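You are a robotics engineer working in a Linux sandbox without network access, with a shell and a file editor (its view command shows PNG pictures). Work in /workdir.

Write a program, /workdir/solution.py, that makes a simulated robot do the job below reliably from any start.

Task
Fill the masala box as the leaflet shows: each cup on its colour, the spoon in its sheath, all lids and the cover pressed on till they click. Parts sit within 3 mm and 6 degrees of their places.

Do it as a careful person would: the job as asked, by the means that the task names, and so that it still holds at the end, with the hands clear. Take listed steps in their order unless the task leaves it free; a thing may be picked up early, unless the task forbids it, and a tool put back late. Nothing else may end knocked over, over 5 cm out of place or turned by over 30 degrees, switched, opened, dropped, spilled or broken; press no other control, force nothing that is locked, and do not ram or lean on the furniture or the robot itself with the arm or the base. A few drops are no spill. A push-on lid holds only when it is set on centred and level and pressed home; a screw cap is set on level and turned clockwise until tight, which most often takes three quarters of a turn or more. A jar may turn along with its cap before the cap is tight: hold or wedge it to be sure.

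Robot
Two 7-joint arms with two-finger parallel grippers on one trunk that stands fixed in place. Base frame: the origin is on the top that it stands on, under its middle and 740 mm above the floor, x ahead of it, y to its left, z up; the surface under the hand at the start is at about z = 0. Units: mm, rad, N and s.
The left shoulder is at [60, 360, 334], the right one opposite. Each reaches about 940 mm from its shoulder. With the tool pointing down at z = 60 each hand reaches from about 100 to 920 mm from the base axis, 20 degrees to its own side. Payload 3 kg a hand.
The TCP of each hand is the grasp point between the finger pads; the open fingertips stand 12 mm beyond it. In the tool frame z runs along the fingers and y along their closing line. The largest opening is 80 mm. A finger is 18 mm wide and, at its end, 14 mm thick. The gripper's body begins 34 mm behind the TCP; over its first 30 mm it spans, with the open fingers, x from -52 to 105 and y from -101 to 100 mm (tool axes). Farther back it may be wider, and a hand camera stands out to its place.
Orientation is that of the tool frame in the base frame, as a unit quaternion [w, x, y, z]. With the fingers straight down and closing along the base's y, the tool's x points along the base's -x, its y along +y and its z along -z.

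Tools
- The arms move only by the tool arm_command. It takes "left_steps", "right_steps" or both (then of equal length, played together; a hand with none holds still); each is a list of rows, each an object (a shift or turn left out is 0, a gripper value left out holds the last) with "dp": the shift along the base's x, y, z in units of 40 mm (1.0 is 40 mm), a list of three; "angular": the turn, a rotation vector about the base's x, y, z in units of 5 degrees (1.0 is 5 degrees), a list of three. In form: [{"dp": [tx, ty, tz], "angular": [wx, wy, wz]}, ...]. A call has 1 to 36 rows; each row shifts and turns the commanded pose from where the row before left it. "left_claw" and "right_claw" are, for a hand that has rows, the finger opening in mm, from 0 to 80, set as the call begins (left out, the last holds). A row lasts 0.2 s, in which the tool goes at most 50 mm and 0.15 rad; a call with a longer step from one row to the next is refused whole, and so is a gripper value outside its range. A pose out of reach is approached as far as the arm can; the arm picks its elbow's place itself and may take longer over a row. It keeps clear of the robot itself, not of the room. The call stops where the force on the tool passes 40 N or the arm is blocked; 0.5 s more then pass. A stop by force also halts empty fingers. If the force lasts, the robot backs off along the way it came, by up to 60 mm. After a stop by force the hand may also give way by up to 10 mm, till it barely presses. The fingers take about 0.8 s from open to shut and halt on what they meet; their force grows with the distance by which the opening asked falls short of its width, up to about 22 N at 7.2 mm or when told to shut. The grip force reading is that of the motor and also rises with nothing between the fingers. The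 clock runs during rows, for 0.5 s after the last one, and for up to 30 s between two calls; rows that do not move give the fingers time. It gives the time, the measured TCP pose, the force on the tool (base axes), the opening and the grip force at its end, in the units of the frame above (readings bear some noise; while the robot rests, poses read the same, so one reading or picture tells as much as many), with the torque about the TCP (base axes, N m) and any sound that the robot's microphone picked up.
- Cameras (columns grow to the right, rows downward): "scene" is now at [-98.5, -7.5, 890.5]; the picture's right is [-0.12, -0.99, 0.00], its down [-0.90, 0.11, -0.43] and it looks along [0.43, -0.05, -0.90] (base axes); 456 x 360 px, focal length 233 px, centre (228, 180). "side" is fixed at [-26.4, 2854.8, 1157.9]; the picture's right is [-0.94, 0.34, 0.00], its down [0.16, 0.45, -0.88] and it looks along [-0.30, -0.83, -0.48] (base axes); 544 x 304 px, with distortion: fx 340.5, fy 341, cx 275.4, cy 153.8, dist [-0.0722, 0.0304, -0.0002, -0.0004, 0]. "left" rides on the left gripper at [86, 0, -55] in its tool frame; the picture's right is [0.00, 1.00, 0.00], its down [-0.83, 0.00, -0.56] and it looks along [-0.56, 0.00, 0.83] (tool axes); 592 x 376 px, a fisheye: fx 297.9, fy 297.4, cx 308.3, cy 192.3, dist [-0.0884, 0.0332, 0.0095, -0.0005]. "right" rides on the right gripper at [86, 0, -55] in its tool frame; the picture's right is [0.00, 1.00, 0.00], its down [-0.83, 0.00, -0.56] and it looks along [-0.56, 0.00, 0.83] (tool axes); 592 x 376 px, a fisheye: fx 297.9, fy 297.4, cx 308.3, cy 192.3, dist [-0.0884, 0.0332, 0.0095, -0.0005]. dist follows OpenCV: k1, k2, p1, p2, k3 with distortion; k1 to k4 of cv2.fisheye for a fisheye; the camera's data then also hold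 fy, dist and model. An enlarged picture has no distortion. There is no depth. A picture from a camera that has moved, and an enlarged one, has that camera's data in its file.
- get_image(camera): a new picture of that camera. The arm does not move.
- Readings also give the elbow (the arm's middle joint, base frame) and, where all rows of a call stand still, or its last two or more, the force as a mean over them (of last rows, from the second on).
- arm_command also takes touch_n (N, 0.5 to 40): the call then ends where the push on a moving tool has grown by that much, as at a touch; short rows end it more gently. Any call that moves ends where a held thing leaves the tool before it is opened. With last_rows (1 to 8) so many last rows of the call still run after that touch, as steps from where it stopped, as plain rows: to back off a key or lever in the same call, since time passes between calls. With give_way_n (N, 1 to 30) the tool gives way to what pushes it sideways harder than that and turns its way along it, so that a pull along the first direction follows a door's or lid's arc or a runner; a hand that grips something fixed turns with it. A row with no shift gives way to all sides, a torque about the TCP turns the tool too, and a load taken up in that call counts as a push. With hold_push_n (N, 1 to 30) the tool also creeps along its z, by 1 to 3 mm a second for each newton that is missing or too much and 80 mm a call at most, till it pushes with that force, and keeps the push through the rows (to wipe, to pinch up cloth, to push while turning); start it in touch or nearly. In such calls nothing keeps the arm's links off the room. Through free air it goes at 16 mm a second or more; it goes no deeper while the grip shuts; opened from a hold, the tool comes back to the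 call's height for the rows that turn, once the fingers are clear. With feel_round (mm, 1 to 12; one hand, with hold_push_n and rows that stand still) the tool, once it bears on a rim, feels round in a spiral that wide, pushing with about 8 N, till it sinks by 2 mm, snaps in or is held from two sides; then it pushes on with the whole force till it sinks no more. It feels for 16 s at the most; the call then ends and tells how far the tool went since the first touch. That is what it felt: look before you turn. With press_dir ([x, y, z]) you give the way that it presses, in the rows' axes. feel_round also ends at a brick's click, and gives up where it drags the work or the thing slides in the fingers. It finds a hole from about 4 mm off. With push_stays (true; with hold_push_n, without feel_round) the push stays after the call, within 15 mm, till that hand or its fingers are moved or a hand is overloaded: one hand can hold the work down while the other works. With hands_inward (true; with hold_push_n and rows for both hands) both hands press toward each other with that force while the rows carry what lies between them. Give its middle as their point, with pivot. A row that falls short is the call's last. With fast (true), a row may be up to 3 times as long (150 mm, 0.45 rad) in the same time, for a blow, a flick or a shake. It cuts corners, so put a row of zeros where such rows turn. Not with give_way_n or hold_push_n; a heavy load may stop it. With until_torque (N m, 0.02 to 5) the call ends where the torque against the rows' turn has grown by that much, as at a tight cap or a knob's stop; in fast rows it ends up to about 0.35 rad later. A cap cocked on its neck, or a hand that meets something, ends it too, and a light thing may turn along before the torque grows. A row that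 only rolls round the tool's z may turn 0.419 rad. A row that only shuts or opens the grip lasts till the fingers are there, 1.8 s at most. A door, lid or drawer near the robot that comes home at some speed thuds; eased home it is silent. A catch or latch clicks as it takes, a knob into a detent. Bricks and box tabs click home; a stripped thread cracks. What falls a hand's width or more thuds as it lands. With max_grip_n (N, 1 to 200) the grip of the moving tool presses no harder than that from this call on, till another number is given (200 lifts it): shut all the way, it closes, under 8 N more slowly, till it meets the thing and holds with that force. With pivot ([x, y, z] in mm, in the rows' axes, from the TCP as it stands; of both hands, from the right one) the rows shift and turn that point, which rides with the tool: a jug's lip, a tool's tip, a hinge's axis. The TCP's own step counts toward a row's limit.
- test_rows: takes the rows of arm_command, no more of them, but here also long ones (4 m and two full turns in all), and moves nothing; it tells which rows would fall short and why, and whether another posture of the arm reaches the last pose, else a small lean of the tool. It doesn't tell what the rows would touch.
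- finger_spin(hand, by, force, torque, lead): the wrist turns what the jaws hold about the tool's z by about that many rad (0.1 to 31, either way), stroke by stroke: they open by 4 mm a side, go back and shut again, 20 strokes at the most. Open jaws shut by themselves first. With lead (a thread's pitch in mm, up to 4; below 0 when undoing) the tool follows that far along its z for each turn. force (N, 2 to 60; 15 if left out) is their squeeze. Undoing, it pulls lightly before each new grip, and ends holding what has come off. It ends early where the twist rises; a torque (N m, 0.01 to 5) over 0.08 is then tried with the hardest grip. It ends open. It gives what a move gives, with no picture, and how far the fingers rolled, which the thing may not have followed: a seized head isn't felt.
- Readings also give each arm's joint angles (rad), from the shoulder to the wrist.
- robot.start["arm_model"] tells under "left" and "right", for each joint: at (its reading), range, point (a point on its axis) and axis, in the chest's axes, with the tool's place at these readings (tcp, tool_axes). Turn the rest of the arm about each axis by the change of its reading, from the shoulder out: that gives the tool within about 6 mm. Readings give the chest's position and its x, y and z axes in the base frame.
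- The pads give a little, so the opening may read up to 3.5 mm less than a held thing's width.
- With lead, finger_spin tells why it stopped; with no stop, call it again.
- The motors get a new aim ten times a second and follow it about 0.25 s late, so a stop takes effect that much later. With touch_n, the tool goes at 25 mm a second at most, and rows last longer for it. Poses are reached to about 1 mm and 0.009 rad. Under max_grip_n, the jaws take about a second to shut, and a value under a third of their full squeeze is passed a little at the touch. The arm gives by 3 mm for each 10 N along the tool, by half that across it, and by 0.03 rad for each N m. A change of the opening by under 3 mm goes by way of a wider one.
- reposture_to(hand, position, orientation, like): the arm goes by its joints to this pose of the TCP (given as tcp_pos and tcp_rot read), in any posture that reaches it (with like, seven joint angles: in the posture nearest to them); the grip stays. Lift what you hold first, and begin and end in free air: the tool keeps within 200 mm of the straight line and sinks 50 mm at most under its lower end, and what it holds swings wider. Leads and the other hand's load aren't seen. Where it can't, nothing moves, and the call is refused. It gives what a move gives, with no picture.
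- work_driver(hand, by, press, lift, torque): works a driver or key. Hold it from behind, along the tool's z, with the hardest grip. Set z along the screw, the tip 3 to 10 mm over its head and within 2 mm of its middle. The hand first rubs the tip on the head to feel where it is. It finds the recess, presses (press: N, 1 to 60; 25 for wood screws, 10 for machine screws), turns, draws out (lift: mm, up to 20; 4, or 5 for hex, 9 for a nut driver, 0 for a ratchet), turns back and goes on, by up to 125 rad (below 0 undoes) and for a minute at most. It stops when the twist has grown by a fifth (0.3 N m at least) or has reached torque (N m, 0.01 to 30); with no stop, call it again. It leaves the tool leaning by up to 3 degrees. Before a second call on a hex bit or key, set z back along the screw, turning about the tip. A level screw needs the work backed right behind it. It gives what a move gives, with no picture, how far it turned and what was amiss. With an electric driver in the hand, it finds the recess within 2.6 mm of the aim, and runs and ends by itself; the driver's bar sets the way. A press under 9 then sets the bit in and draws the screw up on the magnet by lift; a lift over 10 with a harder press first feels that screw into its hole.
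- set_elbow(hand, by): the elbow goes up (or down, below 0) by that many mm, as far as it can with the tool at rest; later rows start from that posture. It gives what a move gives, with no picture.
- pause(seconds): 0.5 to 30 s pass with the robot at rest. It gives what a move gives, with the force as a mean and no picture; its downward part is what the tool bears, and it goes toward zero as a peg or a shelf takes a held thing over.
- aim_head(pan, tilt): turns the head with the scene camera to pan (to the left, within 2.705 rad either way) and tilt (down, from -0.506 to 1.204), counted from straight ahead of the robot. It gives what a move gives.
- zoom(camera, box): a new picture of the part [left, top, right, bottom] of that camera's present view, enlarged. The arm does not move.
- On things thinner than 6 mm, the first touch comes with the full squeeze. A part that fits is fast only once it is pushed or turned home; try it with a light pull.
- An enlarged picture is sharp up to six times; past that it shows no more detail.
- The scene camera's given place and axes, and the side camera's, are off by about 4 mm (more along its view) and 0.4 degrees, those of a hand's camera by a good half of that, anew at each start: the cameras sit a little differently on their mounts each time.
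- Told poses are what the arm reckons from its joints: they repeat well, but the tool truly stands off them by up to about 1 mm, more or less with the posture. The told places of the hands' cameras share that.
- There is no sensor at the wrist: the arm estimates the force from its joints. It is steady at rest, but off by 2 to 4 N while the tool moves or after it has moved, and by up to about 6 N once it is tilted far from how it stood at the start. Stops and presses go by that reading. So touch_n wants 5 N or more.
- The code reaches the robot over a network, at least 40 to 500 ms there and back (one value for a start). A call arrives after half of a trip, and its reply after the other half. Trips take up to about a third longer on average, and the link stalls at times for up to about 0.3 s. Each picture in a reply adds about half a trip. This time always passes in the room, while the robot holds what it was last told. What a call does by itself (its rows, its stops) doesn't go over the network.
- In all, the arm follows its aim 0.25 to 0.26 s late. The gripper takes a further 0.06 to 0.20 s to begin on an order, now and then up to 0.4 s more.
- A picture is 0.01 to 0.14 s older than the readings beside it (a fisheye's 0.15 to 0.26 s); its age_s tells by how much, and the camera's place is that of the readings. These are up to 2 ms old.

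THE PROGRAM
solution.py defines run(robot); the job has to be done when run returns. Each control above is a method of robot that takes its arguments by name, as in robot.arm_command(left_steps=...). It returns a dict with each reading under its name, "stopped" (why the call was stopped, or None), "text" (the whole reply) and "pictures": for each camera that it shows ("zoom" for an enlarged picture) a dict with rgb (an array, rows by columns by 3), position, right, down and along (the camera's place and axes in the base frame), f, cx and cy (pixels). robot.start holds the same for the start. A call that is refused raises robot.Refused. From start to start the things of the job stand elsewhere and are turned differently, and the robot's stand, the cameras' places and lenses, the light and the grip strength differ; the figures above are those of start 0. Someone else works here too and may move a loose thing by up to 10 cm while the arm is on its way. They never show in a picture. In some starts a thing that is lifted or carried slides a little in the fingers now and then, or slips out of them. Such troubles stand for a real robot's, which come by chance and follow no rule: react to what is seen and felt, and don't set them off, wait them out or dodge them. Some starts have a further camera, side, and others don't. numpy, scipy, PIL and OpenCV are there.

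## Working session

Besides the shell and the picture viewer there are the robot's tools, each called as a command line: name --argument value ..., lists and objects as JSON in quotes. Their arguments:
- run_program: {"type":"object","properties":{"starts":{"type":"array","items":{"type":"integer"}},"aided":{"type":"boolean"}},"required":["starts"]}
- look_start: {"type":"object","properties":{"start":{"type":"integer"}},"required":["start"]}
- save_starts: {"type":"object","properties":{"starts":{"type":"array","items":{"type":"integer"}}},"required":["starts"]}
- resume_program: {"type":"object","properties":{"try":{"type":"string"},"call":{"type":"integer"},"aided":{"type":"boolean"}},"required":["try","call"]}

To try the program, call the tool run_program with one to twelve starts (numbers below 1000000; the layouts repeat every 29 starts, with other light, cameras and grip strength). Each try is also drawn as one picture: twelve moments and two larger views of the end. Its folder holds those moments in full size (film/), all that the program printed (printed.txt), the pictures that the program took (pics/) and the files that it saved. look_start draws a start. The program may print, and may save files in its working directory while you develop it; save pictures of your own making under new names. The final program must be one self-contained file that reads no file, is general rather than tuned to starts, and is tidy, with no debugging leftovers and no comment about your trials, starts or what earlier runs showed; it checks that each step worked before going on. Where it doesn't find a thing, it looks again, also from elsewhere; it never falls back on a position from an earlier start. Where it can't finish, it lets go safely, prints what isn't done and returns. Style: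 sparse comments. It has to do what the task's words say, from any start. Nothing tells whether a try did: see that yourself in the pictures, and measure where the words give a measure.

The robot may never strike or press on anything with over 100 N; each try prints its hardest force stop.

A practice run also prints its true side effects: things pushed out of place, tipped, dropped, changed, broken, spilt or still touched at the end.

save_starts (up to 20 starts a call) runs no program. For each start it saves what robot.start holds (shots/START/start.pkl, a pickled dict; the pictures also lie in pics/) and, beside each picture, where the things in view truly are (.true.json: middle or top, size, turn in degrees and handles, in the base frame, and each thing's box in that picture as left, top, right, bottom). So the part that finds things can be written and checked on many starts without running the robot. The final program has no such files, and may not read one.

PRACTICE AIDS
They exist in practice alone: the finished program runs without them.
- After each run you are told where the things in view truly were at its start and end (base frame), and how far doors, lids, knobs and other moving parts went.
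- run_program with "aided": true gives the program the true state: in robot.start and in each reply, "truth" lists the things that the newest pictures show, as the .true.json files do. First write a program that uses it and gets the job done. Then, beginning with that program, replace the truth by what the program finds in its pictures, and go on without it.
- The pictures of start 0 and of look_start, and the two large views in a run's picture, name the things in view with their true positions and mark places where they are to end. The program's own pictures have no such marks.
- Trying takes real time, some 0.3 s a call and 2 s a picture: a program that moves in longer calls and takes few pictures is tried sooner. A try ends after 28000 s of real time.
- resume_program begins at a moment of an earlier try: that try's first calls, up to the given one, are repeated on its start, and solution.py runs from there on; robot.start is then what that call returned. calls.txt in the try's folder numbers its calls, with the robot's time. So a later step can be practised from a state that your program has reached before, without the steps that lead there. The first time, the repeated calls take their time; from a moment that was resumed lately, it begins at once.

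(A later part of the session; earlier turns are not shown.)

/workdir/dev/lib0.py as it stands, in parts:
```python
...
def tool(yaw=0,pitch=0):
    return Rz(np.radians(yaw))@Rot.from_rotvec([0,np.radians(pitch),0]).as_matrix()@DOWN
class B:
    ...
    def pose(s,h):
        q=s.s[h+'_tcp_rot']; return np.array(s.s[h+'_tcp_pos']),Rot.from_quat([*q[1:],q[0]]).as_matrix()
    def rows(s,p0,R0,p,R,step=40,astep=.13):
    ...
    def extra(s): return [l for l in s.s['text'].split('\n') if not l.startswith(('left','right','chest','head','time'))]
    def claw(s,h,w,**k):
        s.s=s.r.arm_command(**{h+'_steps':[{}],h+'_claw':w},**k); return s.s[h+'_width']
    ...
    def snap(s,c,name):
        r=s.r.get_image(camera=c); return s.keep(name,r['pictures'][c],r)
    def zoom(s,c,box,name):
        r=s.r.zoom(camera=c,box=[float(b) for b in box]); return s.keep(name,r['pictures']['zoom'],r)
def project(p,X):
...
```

View /workdir/dev/a.png

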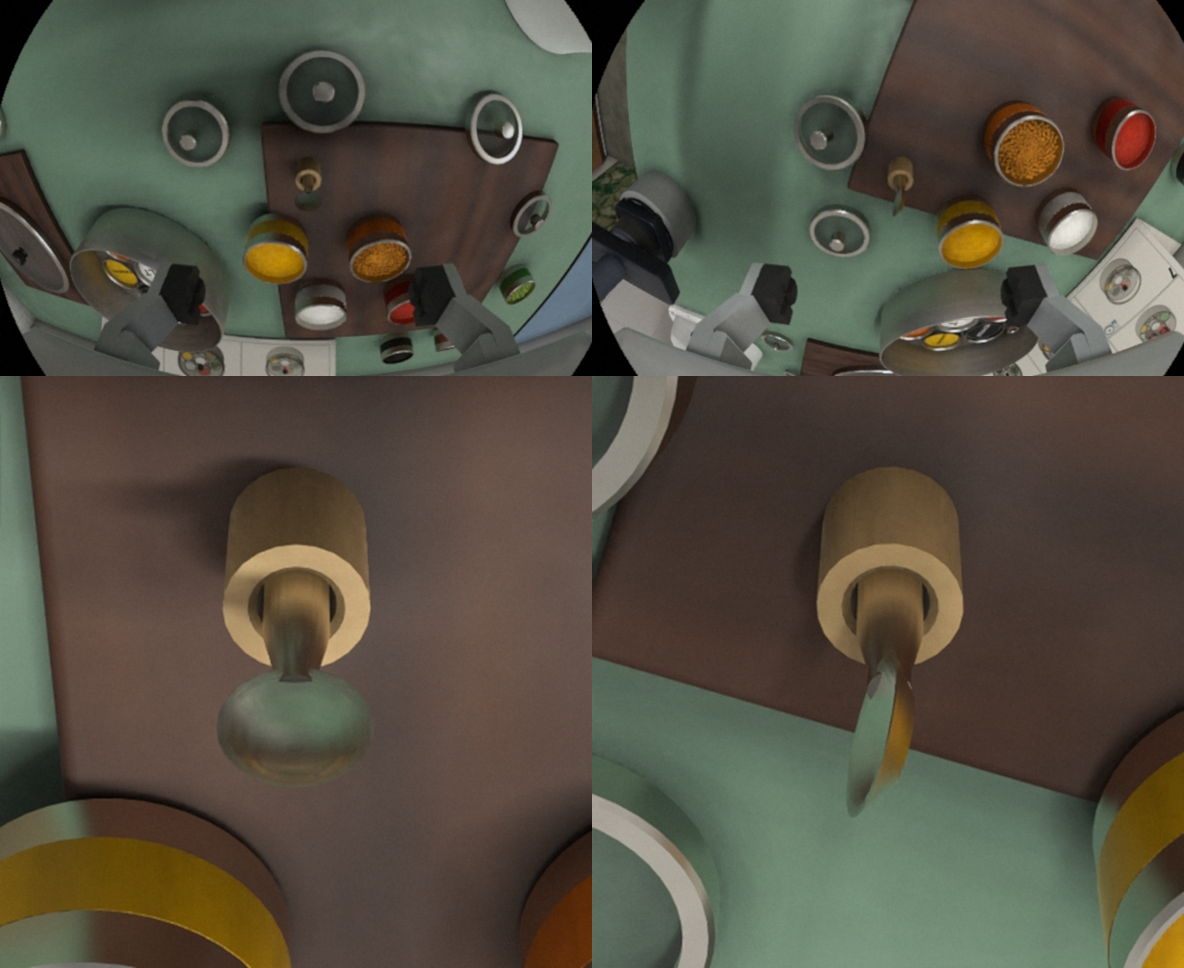

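```bash
cd /workdir; cat > dev/kin0.py <<'E'
import pickle,numpy as np
from scipy.spatial.transform import Rotation as Rot
np.set_printoptions(precision=3,suppress=True,linewidth=160)
def fk(m,q):
    R=np.eye(3);t=np.zeros(3);P=[];A=[]
    for a,p,d in zip(np.array(m['axis']),np.array(m['point']),np.array(q)-m['at']):
        a=a/np.linalg.norm(a)
        P.append(R@p+t);A.append(R@a)
        r=Rot.from_rotvec(a*d).as_matrix()
        t=t+R@(p-r@p);R=R@r
    return np.array(P),np.array(A),R@m['tcp']+t,R@np.array(m['tool_axes']).T
for s in [0,5,15]:
    d=pickle.load(open(f'shots/{s}/start.pkl','rb'))
    for h in ['left','right']:
        print(s,h,d['chest position'],d['arm_model'][h]['range'][5:])
        P,A,t,R=fk(d['arm_model'][h],np.zeros(7))
        if s==0: print(np.hstack([P,A]))
        print(P[0],t,R.ravel())
d=pickle.load(open(f'shots/0/start.pkl','rb'))
print(fk(d['arm_model']['left'],[-0.237, -1.721, 1.47, 3.032, 1.48, 1.731, -1.255])[2]+[0,0,334])
print([pickle.load(open(f'shots/{s}/start.pkl','rb'))['arm_model']['left']['point'][0] for s in range(29)])
print([pickle.load(open(f'shots/{s}/start.pkl','rb'))['chest position'] for s in range(29)])
E
python3 dev/kin0.py
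```

```text
0 left [-0.1, 0.2, 334.0] [[-0.57596, 3.12414], [-3.64774, 2.07694]]
[[ 60.    360.      0.      0.      0.     -1.   ]
 [ 60.    360.      0.     -0.      1.      0.   ]
 [ 59.968 360.001 316.022   0.     -0.     -1.   ]
 [142.454 360.026 316.051  -0.      1.      0.   ]
 [ 59.91  359.968 700.09    0.      0.     -1.   ]
 [ 59.91  359.968 700.09   -0.      1.      0.   ]
 [-28.128 359.893 807.043   0.      0.     -1.   ]]
[ 60. 360.   0.] [-28.154 359.963 907.043] [ 1. -0. -0.  0.  1. -0.  0.  0.  1.]
0 right [-0.1, 0.2, 334.0] [[-0.57596, 3.12414], [-3.64774, 2.07694]]
[[  60.    -360.       0.       0.       0.       1.   ]
 [  60.    -360.       0.       0.       1.       0.   ]
 [  59.989 -359.996  315.999    0.       0.       1.   ]
 [ 142.543 -359.987  316.089    0.       1.      -0.   ]
 [  60.112 -359.995  700.108    0.       0.       1.   ]
 [  60.112 -359.995  700.108   -0.       1.      -0.   ]
 [ -27.769 -360.019  807.138    0.       0.       1.   ]]
[  60. -360.    0.] [ -27.846 -359.995  907.138] [ 1. -0.  0.  0.  1.  0. -0. -0.  1.]
5 left [0.0, -0.0, 333.9] [[-0.57596, 3.12414], [-3.64774, 2.07694]]
[ 60. 360.   0.] [-27.926 359.978 906.997] [ 1. -0.  0.  0.  1. -0. -0.  0.  1.]
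5 right [0.0, -0.0, 333.9] [[-0.57596, 3.12414], [-3.64774, 2.07694]]
[  60. -360.    0.] [ -27.949 -360.025  907.163] [ 1. -0. -0.  0.  1. -0.  0.  0.  1.]
15 left [0.1, -0.0, 334.0] [[-0.57596, 3.12414], [-3.64774, 2.07694]]
[ 60. 360.   0.] [-28.101 360.077 906.978] [ 1. -0.  0.  0.  1.  0. -0. -0.  1.]
15 right [0.1, -0.0, 334.0] [[-0.57596, 3.12414], [-3.64774, 2.07694]]
[  60. -360.    0.] [ -27.833 -359.93   907.086] [ 1. -0.  0.  0.  1.  0. -0. -0.  1.]
[246.948 185.361 156.114]
[[60.0, 360.0, 0.0], [60.0, 360.0, 0.0], [60.0, 360.0, 0.0], [60.0, 360.0, 0.0], [60.0, 360.0, 0.0], [60.0, 360.0, 0.0], [60.0, 360.0, 0.0], [60.0, 360.0, 0.0], [60.0, 360.0, 0.0], [60.0, 360.0, 0.0], [60.0, 360.0, 0.0], [60.0, 360.0, 0.0], [60.0, 360.0, 0.0], [60.0, 360.0, 0.0], [60.0, 360.0, 0.0], [60.0, 360.0, 0.0], [60.0, 360.0, 0.0], [60.0, 360.0, 0.0], [60.0, 360.0, 0.0], [60.0, 360.0, 0.0], [60.0, 360.0, 0.0], [60.0, 360.0, 0.0], [60.0, 360.0, 0.0], [60.0, 360.0, 0.0], [60.0, 360.0, 0.0], [60.0, 360.0, 0.0], [60.0, 360.0, 0.0], [60.0, 360.0, 0.0], [60.0, 360.0, 0.0]]
[[-0.1, 0.2, 334.0], [-0.0, 0.0, 333.8], [0.1, 0.1, 333.7], [0.0, 0.1, 334.0], [0.1, -0.1, 333.9], [0.0, -0.0, 333.9], [0.0, -0.1, 334.2], [-0.1, 0.2, 334.1], [-0.0, -0.0, 334.1], [0.1, 0.1, 333.9], [-0.1, 0.2, 334.1], [0.2, -0.0, 334.0], [-0.0, -0.0, 334.1], [0.1, 0.0, 333.9], [-0.1, 0.0, 334.0], [0.1, -0.0, 334.0], [0.0, -0.0, 333.9], [-0.1, 0.1, 333.8], [0.0, -0.1, 334.0], [-0.1, 0.1, 334.1], [-0.1, 0.0, 333.9], [0.0, -0.1, 333.9], [0.1, 0.0, 333.9], [-0.1, 0.0, 334.3], [0.1, -0.0, 334.0], [-0.0, -0.1, 333.9], [0.2, 0.0, 334.0], [0.1, 0.2, 333.8], [-0.0, -0.0, 334.1]]
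```

```bash
cd /workdir; cat > dev/kin1.py <<'E'
import pickle,numpy as np
from scipy.spatial.transform import Rotation as Rot
np.set_printoptions(precision=2,suppress=True,linewidth=160)
LO=np.array([-2.862,-1.727,-2.862,.105,-2.862,-.575,-3.647]);HI=np.array([2.862,1.727,2.862,3.036,2.862,3.124,2.076])
def rot(axis,a):
    a=np.asarray(a,float);R=np.zeros(a.shape+(3,3));i,j=(axis+1)%3,(axis+2)%3
    R[...,axis,axis]=1;R[...,i,i]=R[...,j,j]=np.cos(a);R[...,j,i]=np.sin(a);R[...,i,j]=-np.sin(a);return R
def ik(p,R,q7,sg=np.ones(7)):
    R6=R@rot(2,-q7); v=p-R6@np.array([-88,0,207.]); d=np.linalg.norm(v,axis=-1)
    a,b=np.hypot(82.5,316),np.hypot(82.5,384)
    q4=np.arccos((d*d-a*a-b*b)/(2*a*b))+np.arctan2(82.5,316)+np.arctan2(82.5,384)
    v4=rot(1,-q4)@np.array([82.5,0,316])+[-82.5,0,384]
    v6=np.einsum('nij,ni->nj',R6,v); out=[]
    for s in (1,-1):
        q6=-np.arctan2(v6[:,0],v6[:,2])+s*np.arccos(v4[:,2]/np.hypot(v6[:,0],v6[:,2]))
        v5=np.einsum('nij,nj->ni',rot(1,q6),v6)
        q5=np.arctan2(0,v4[:,0])-np.arctan2(v5[:,1],v5[:,0])
        R3=R6@rot(1,-q6)@rot(2,-q5)@rot(1,-q4)
        for t in (1,-1):
            out.append(np.stack([np.arctan2(t*R3[:,1,2],t*R3[:,0,2]),t*np.arccos(R3[:,2,2]),np.arctan2(t*R3[:,2,1],-t*R3[:,2,0]),q4,q5,q6,q7],-1))
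    q=np.concatenate(out)*sg; mid=(LO+HI)/2
    q=(q-mid+np.pi)%(2*np.pi)-np.pi+mid
    return q[np.all((q>LO+.03)&(q<HI-.03),1)]
def fk(q):
    R3=rot(2,q[:,0])@rot(1,q[:,1])@rot(2,q[:,2]);E=R3@np.array([82.5,0,316]);R4=R3@rot(1,q[:,3]);W=E+R4@np.array([-82.5,0,384])
    R6=R4@rot(2,q[:,4])@rot(1,q[:,5]);return E,W,W+R6@np.array([-88,0,207.])
if __name__=='__main__':
  np.seterr(invalid='ignore')
  for z in [18,100]:
    for lean in [0,15,30,40]:
      for r in [130,160,190,220,250,280]:
        Q=[]
        for yaw in np.arange(0,6.28,3.14):
            R=rot(1,np.radians(lean))@rot(2,yaw)@np.diag([-1.,1,-1])
            Q.append(ik(np.array([r,0,z-334.]),R,np.linspace(-3.14,3.14,180)))
        q=np.concatenate(Q)
        if len(q):
            E,W,T=fk(q);i=np.argmax(E[:,2]);print(z,lean,r,len(q),q[i],'elbow',E[i]+[0,0,334],'wrist',W[i]+[0,0,334])
E
python3 dev/kin1.py
```

```text
18 0 130 37 [ 0.61  0.28 -0.24  2.99  2.66  0.14  0.86] elbow [146.34  77.73 615.44] wrist [187.55  66.57 225.  ]
18 0 160 116 [ 0.69  0.29 -0.28  2.95  2.44  0.12 -2.02] elbow [143.16  88.77 613.8 ] wrist [198.    79.37 225.  ]
18 0 190 178 [-0.67  0.3   0.26  2.91 -2.24  0.1  -1.32] elbow [146.23 -88.83 612.19] wrist [212.08 -85.19 225.  ]
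18 0 220 225 [-0.62  0.31  0.23  2.87 -2.03  0.08  1.63] elbow [151.19 -85.13 610.69] wrist [225.33 -87.84 225.  ]
18 0 250 352 [-0.49  0.31  0.13  2.84 -1.81  0.04 -1.7 ] elbow [159.28 -73.53 609.47] wrist [238.39 -87.23 225.  ]
18 0 280 326 [-0.06  0.27  0.13  3.01  0.26 -0.14 -0.19] elbow [164.17   0.84 616.33] wrist [193.63  16.88 225.  ]
18 15 130 190 [ 0.38  0.45 -0.67  2.92 -2.08 -0.24 -1.35] elbow [201.4   24.54 589.92] wrist [202.   -85.91 213.01]
18 15 160 184 [-0.28  0.48  0.45  2.73  2.52 -0.28 -2.37] elbow [213.42 -24.55 579.99] wrist [274.4   61.48 201.65]
18 15 190 181 [ 1.41  0.42 -0.94  3.    1.31  0.47 -0.86] elbow [ 93.52 161.44 602.05] wrist [188.09  66.66 232.81]
18 15 220 207 [ 0.66  0.22 -0.43  3.01  0.68  0.24 -3.6 ] elbow [134.35  60.68 625.43] wrist [197.38  39.01 238.36]
18 15 250 245 [ 0.    0.21  0.    2.96  0.    0.24 -3.14] elbow [145.15   0.   626.56] wrist [218.57   0.   240.72]
18 15 280 188 [-0.    0.24  0.    2.87  0.    0.29 -3.14] elbow [154.1   -0.   621.95] wrist [248.57  -0.   240.72]
18 30 130 77 [-0.22  0.64  0.28  2.59  2.83 -0.47  0.37] elbow [251.33 -32.87 539.95] wrist [304.64  31.56 156.19]
18 30 160 72 [-1.13  0.33  0.83  3.   -0.74  0.57 -2.65] elbow [ 121.61 -114.32  614.72] wrist [196.3  -41.51 236.07]
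18 30 190 170 [ 0.    0.2   0.    2.96  0.    0.5  -3.14] elbow [144.     0.   627.13] wrist [217.29   0.   241.27]
18 30 220 174 [-0.    0.23  0.    2.88  0.    0.55 -3.14] elbow [152.99  -0.   622.54] wrist [247.29  -0.   241.27]
18 30 250 174 [-0.    0.27  0.    2.79  0.    0.61 -3.14] elbow [162.97  -0.   617.02] wrist [277.29  -0.   241.27]
18 30 280 174 [-0.    0.31  0.    2.7   0.    0.66 -3.14] elbow [173.66  -0.   610.6 ] wrist [307.29  -0.   241.27]
18 40 130 142 [-0.57  0.26  0.43  3.01 -0.31  0.62 -2.93] elbow [148.24 -53.92 619.97] wrist [197.13 -18.39 231.89]
18 40 160 180 [ 0.    0.25  0.    2.93  0.    0.66 -3.14] elbow [157.72   0.   619.98] wrist [225.65   0.   233.14]
18 40 190 180 [ 0.    0.28  0.    2.85  0.    0.72 -3.14] elbow [165.67   0.   615.45] wrist [255.65   0.   233.14]
18 40 220 180 [ 0.    0.31  0.    2.76  0.    0.77 -3.14] elbow [174.74   0.   609.91] wrist [285.65   0.   233.14]
18 40 250 176 [ 0.    0.35  0.    2.67  0.    0.83 -3.14] elbow [184.62   0.   603.4 ] wrist [315.65   0.   233.14]
18 40 280 176 [ 0.    0.38  0.    2.57  0.    0.88 -3.14] elbow [195.11   0.   595.91] wrist [345.65   0.   233.14]
100 0 160 94 [-2.1   0.11  2.24  2.94  2.82 -0.28 -2.68] elbow [ 63.73 -18.66 653.77] wrist [238.94  38.88 307.  ]
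100 0 190 194 [-1.47  0.09  1.59  2.85  2.83 -0.31 -2.72] elbow [ 84.86 -19.41 648.78] wrist [270.26  36.09 307.  ]
100 0 220 174 [-0.93  0.12  1.03  2.75  2.83 -0.34  0.4 ] elbow [104.72 -21.28 642.62] wrist [300.99  34.42 307.  ]
100 0 250 148 [-0.65  0.17  0.75  2.66  2.82 -0.38 -2.75] elbow [123.63 -23.73 635.35] wrist [331.47  33.25 307.  ]
100 0 280 160 [-0.51  0.22  0.6   2.56  2.83 -0.41  0.37] elbow [141.83 -25.77 627.06] wrist [362.15  31.56 307.  ]
100 15 130 84 [ 2.18 -0.19 -2.07  2.86  2.83 -0.47 -2.72] elbow [116.72 -40.43 636.33] wrist [261.1   36.09 279.17]
100 15 160 50 [ 2.36 -0.23 -2.26  2.77  2.83 -0.51  0.4 ] elbow [132.26 -42.12 629.63] wrist [291.81  34.42 278.99]
100 15 220 24 [-1.05 -0.99  1.51  3.    1.2   1.18 -0.79] elbow [-58.29 268.65 510.32] wrist [213.71  62.47 315.99]
100 15 250 130 [ 2.44  0.27 -2.31  3.    0.39  0.63 -0.26] elbow [ 15.24  67.27 653.22] wrist [221.5   22.89 321.94]
100 15 280 182 [ 0.   -0.12 -0.    2.93  0.    0.6  -3.14] elbow [ 43.48  -0.   657.68] wrist [248.57  -0.   322.72]
100 30 160 28 [-2.08  1.19  1.55  3.01 -1.13  1.53  0.82] elbow [ -72.04 -296.58  450.24] wrist [211.76 -64.61 309.14]
100 30 190 126 [ 0.9  -0.36 -1.07  3.   -0.44  0.92 -2.82] elbow [  10.27 -103.08  643.73] wrist [221.06 -27.33 321.09]
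100 30 220 192 [ 0.   -0.13 -0.    2.93  0.    0.86 -3.14] elbow [ 41.69  -0.   657.92] wrist [247.29   0.   323.27]
100 30 250 194 [ 0.   -0.05 -0.    2.84  0.    0.88 -3.14] elbow [ 65.41  -0.   653.98] wrist [277.29  -0.   323.27]
100 30 280 196 [-0.    0.02  0.    2.74  0.    0.91 -3.14] elbow [ 87.37  -0.   648.69] wrist [307.29  -0.   323.27]
100 40 130 50 [ 1.11 -0.96 -1.59  3.   -0.94  1.45 -2.4 ] elbow [ -40.9  -269.84  513.38] wrist [213.13 -59.13 300.47]
100 40 160 202 [ 0.   -0.15  0.    2.99  0.    0.99 -3.14] elbow [ 35.28   0.   658.68] wrist [225.65   0.   315.14]
100 40 190 204 [ 0.   -0.07  0.    2.9   0.    1.01 -3.14] elbow [ 59.12   0.   655.2 ] wrist [255.65   0.   315.14]
100 40 220 207 [ 0.   -0.    0.    2.81  0.    1.03 -3.14] elbow [ 81.02   0.   650.38] wrist [285.65   0.   315.14]
100 40 250 200 [ 0.    0.06  0.    2.72  0.    1.06 -3.14] elbow [101.54   0.   644.41] wrist [315.65   0.   315.14]
100 40 280 199 [ 0.    0.12  0.    2.62  0.    1.1  -3.14] elbow [121.04   0.   637.34] wrist [345.65   0.   315.14]
```

```bash
cd /workdir; cat >> dev/lib0.py <<'E'
exec(open('/workdir/dev/kin1.py').read().split("if __name__")[0])
np.seterr(invalid='ignore')
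SG={'left':np.array([-1,1,-1,1,-1,1,-1.]),'right':np.ones(7)}
SH={'left':np.array([60,360,334.]),'right':np.array([60,-360,334.])}
def sols(h,p,R): return ik(np.array(p,float)-SH[h],R,np.linspace(-3.14,3.14,360),SG[h])
def quat(R):
    q=Rot.from_matrix(R).as_quat(); return [float(q[3]),*map(float,q[:3])]
def best(b,h,p,R):
    q=sols(h,p,R)
    if not len(q): return None
    E,W,T=fk(q*SG[h]); m=np.minimum(q-LO,HI-q).min(1)
    q0=np.array(b.s[h+'_joint angles'])
    c=-E[:,2]/100-np.minimum(m,.3)*5+.1*np.abs(q-q0).sum(1)+.3*np.abs(q[:,2])
    return q[np.argmin(c)]
def jgo(b,h,p,R,q=None):
    q=best(b,h,p,R) if q is None else q
    if q is None: print('no ik',h,p); return False
    t=time.time()
    try: b.s=b.r.reposture_to(hand=h,position=list(map(float,p)),orientation=quat(R),like=list(map(float,q)))
    except b.r.Refused as e: print('refused',h,p,q,e); return False
    print('jgo',h,np.round(p),q,'->',b.s[h+'_tcp_pos'],b.s[h+'_joint angles'],b.s['stopped'],b.extra(),b.s['time'],round(time.time()-t,1))
    return True
E
cat > solution.py <<'E'
exec(open('/workdir/dev/lib0.py').read())
def run(robot):
    b=B(robot); t=time.time()
    def view(h,X,yaw,pitch,dist,name,half):
        R=tool(yaw,pitch); al=R@np.array([-.563,0,.826])
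        p=np.array(X)-al*dist-R@np.array([86,0,-55])
        if not jgo(b,h,p,R): return
        pic=b.snap(h,name); u=project(pic,X)
        b.zoom(h,[u[0]-half,u[1]-half,u[0]+half,u[1]+half],name+'z')
    jgo(b,'right',[450,-450,380],tool())
    b.zoom('side',[40,0,200,200],'side0')
    view('left',[408,255,31],0,0,190,'cup0',60)
    view('left',[303,391,24],0,0,190,'lid0',60)
    jgo(b,'left',[400,200,250],tool())
    view('left',[401,-46,20],-30,0,260,'box0',130)
    view('left',[401,-46,20],0,30,300,'box1',130)
    view('left',[401,-46,20],90,30,300,'box2',130)
    jgo(b,'left',[400,300,300],tool())
    view('right',[415,-340,30],0,0,250,'cov0',140)
    jgo(b,'right',[400,-100,200],tool(0))
    view('left',[400,-100,230],-90,-40,300,'hand0',140)
    jgo(b,'right',[400,-100,200],tool(90))
    b.snap('left','hand1'); b.zoom('left',[168,50,448,330],'hand1z')
    b.claw('right',12); b.zoom('left',[168,50,448,330],'hand2z'); b.snap('right','closed')
    jgo(b,'left',[400,400,300],tool())
    jgo(b,'right',[300,-300,350],tool())
    for pan in [-1,1]:
        b.s=robot.aim_head(pan=pan,tilt=.8); print(list(b.s['pictures'])); b.snap('scene',f'pan{pan}')
    print(time.time()-t)
E
```

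```text
(no output)
```

run_program --starts '[0]' --aided true

```text
start 0: the program ran to its end; ended at 63 s after 38 calls; force stops 0; side effects: none; picture: runs/005_start0/film.png
truly, at the start (base frame, mm): masala box middle [401.0, -46.0, 33.0], turned -82.0 degrees; salt cup middle [408.0, 157.0, 31.0], turned 142.0 degrees; turmeric cup middle [322.0, 117.0, 31.0], turned -161.0 degrees; pepper cup middle [571.0, 282.0, 19.0], turned 77.0 degrees; chilli cup middle [408.0, 255.0, 31.0], turned -90.0 degrees; cardamom cup middle [431.0, 441.0, 19.0], turned -64.0 degrees; coriander cup middle [547.0, 368.0, 25.0], turned 149.0 degrees; fenugreek cup middle [322.0, 205.0, 31.0], turned 83.0 degrees; spice spoon middle [252.0, 145.0, 41.0], turned -90.0 degrees; cup lid middle [303.0, 391.0, 24.0], turned 31.0 degrees; cup lid middle [190.0, 155.0, 18.0], turned 155.0 degrees; cup lid middle [223.0, 56.0, 12.0], turned -164.0 degrees; cup lid middle [208.0, 300.0, 22.0], turned 88.0 degrees; cup lid middle [207.0, -427.0, 21.0], turned -1.0 degrees; cup lid middle [255.0, -530.0, 12.0], turned -88.0 degrees; cup lid middle [166.0, -251.0, 12.0], turned 110.0 degrees
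truly, at the end (base frame, mm): masala box middle [401.0, -46.0, 33.0], turned -82.0 degrees; salt cup middle [408.0, 157.0, 31.0], turned 142.0 degrees; turmeric cup middle [322.0, 117.0, 31.0], turned -161.0 degrees; pepper cup middle [571.0, 282.0, 19.0], turned 77.0 degrees; chilli cup middle [408.0, 255.0, 31.0], turned -90.0 degrees; cardamom cup middle [431.0, 441.0, 19.0], turned -64.0 degrees; coriander cup middle [547.0, 368.0, 25.0], turned 149.0 degrees; fenugreek cup middle [322.0, 205.0, 31.0], turned 83.0 degrees; spice spoon middle [252.0, 145.0, 41.0], turned -90.0 degrees; cup lid middle [303.0, 391.0, 24.0], turned 31.0 degrees; cup lid middle [190.0, 155.0, 18.0], turned 155.0 degrees; cup lid middle [223.0, 56.0, 12.0], turned -164.0 degrees; cup lid middle [208.0, 300.0, 22.0], turned 88.0 degrees; cup lid middle [207.0, -427.0, 21.0], turned -1.0 degrees; cup lid middle [255.0, -530.0, 12.0], turned -88.0 degrees; cup lid middle [166.0, -251.0, 12.0], turned 110.0 degrees
jgo right [ 450 -450  380] [-0.21 -0.49 -0.02  2.44 -0.01  1.19 -0.22] -> [450.5, -449.5, 379.7] [-0.199, -0.483, -0.024, 2.431, -0.012, 1.197, -0.216] None [] 2.8 2.6
jgo left [387. 255. 133.] [ 0.3  -0.17  0.02  2.91  0.01  0.41  0.31] -> [387.0, 254.8, 132.6] [0.279, -0.171, 0.037, 2.906, 0.014, 0.405, 0.302] None [] 5.2 2.0
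jgo left [282. 391. 126.] [ 1.43 -0.18 -1.43  2.76  2.73 -0.44 -2.76] -> [281.6, 390.8, 125.7] [1.447, -0.239, -1.401, 2.777, 2.594, -0.463, -2.592] None [] 11.8 5.5
jgo left [400 200 250] [ 0.45 -0.41 -0.02  2.73 -0.01  0.83  0.45] -> [399.8, 200.2, 249.9] [0.44, -0.412, 0.0, 2.728, -0.002, 0.824, 0.44] None [] 18.3 5.5
jgo left [349. -16. 180.] [ 0.88  0.03  0.04  2.48 -0.    0.63  0.39] -> [348.2, -15.8, 180.5] [0.815, 0.028, 0.101, 2.478, -0.003, 0.637, 0.393] None [] 20.9 3.0
jgo left [426. -46. 228.] [0.69 0.34 0.04 1.87 0.33 1.36 0.59] -> [425.4, -46.0, 228.3] [0.682, 0.339, 0.045, 1.864, 0.332, 1.36, 0.586] None [] 25.0 2.4
jgo left [401. -21. 228.] [ 0.86 -0.04 -0.04  2.51  0.92  0.44  1.6 ] -> [401.0, -20.7, 228.8] [0.752, -0.045, 0.075, 2.506, 0.925, 0.44, 1.595] None [] 28.7 2.4
jgo left [400 300 300] [ 0.16 -0.61  0.02  2.74  0.01  1.01  0.17] -> [400.1, 300.0, 300.2] [0.155, -0.604, 0.019, 2.733, 0.01, 1.014, 0.168] None [] 32.9 3.0
jgo right [ 360. -340.  182.] [-0.26 -0.53  0.42  3.    0.34  0.66 -0.17] -> [361.2, -339.2, 181.5] [-0.239, -0.522, 0.393, 3.0, 0.319, 0.656, -0.15] None [] 35.0 2.6
jgo right [ 400 -100  200] [ 0.57 -0.14  0.09  2.61  0.02  0.66  0.64] -> [401.2, -99.2, 200.0] [0.55, -0.134, 0.105, 2.609, 0.019, 0.668, 0.639] None [] 38.5 2.3
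jgo left [400.  87. 324.] [ 0.51 -0.45  0.02  2.67  0.93  0.77 -1.69] -> [400.3, 87.8, 324.8] [0.518, -0.452, 0.007, 2.667, 0.923, 0.773, -1.679] None [] 42.1 4.1
jgo right [ 400 -100  200] [ 0.65 -0.14  0.    2.61  0.    0.66 -0.92] -> [399.7, -99.8, 199.8] [0.651, -0.138, 0.003, 2.615, -0.003, 0.665, -0.915] None [] 47.2 3.0
jgo left [400 400 300] [-0.11 -0.62 -0.01  2.74 -0.    1.01 -0.11] -> [400.1, 399.8, 300.3] [-0.112, -0.616, -0.003, 2.742, -0.003, 1.018, -0.112] None [] 54.5 3.3
jgo right [ 300 -300  350] [ 0.26 -1.05 -0.01  2.85 -0.01  1.35  0.25] -> [299.6, -300.4, 350.0] [0.243, -1.058, -0.002, 2.852, 0.002, 1.342, 0.246] None [] 57.2 3.0
[]
[]
89.21177268028259
```

```bash
cd /workdir; cat > dev/mont.py <<'E'
import sys,cv2,numpy as np
def mont(files,cols,out='/workdir/dev/a.png',h=None):
    z=[cv2.imread(f) if isinstance(f,str) else f for f in files]
    if h: z=[cv2.resize(a,None,fx=h/a.shape[0],fy=h/a.shape[0],interpolation=cv2.INTER_AREA) for a in z]
    rows=[]
    for i in range(0,len(z),cols):
        r=z[i:i+cols];H=max(a.shape[0] for a in r)
        rows.append(np.hstack([np.pad(a,((0,H-a.shape[0]),(0,0),(0,0))) for a in r]))
    W=max(r.shape[1] for r in rows)
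    cv2.imwrite(out,np.vstack([np.pad(r,((0,0),(0,W-r.shape[1]),(0,0))) for r in rows]))
if __name__=='__main__':
    mont([f if f.endswith('.png') else f+'.png' for f in sys.argv[3:]],int(sys.argv[2]),'/workdir/dev/'+sys.argv[1]+'.png')
E
cd runs/005_start0; python3 ../../dev/mont.py a 3 cup0z lid0z cov0z box0z box1z box2z;  python3 ../../dev/mont.py b 3 hand0z hand1z hand2z closed pan-1 pan1 side0 cov0
```

```text
(no output)
```

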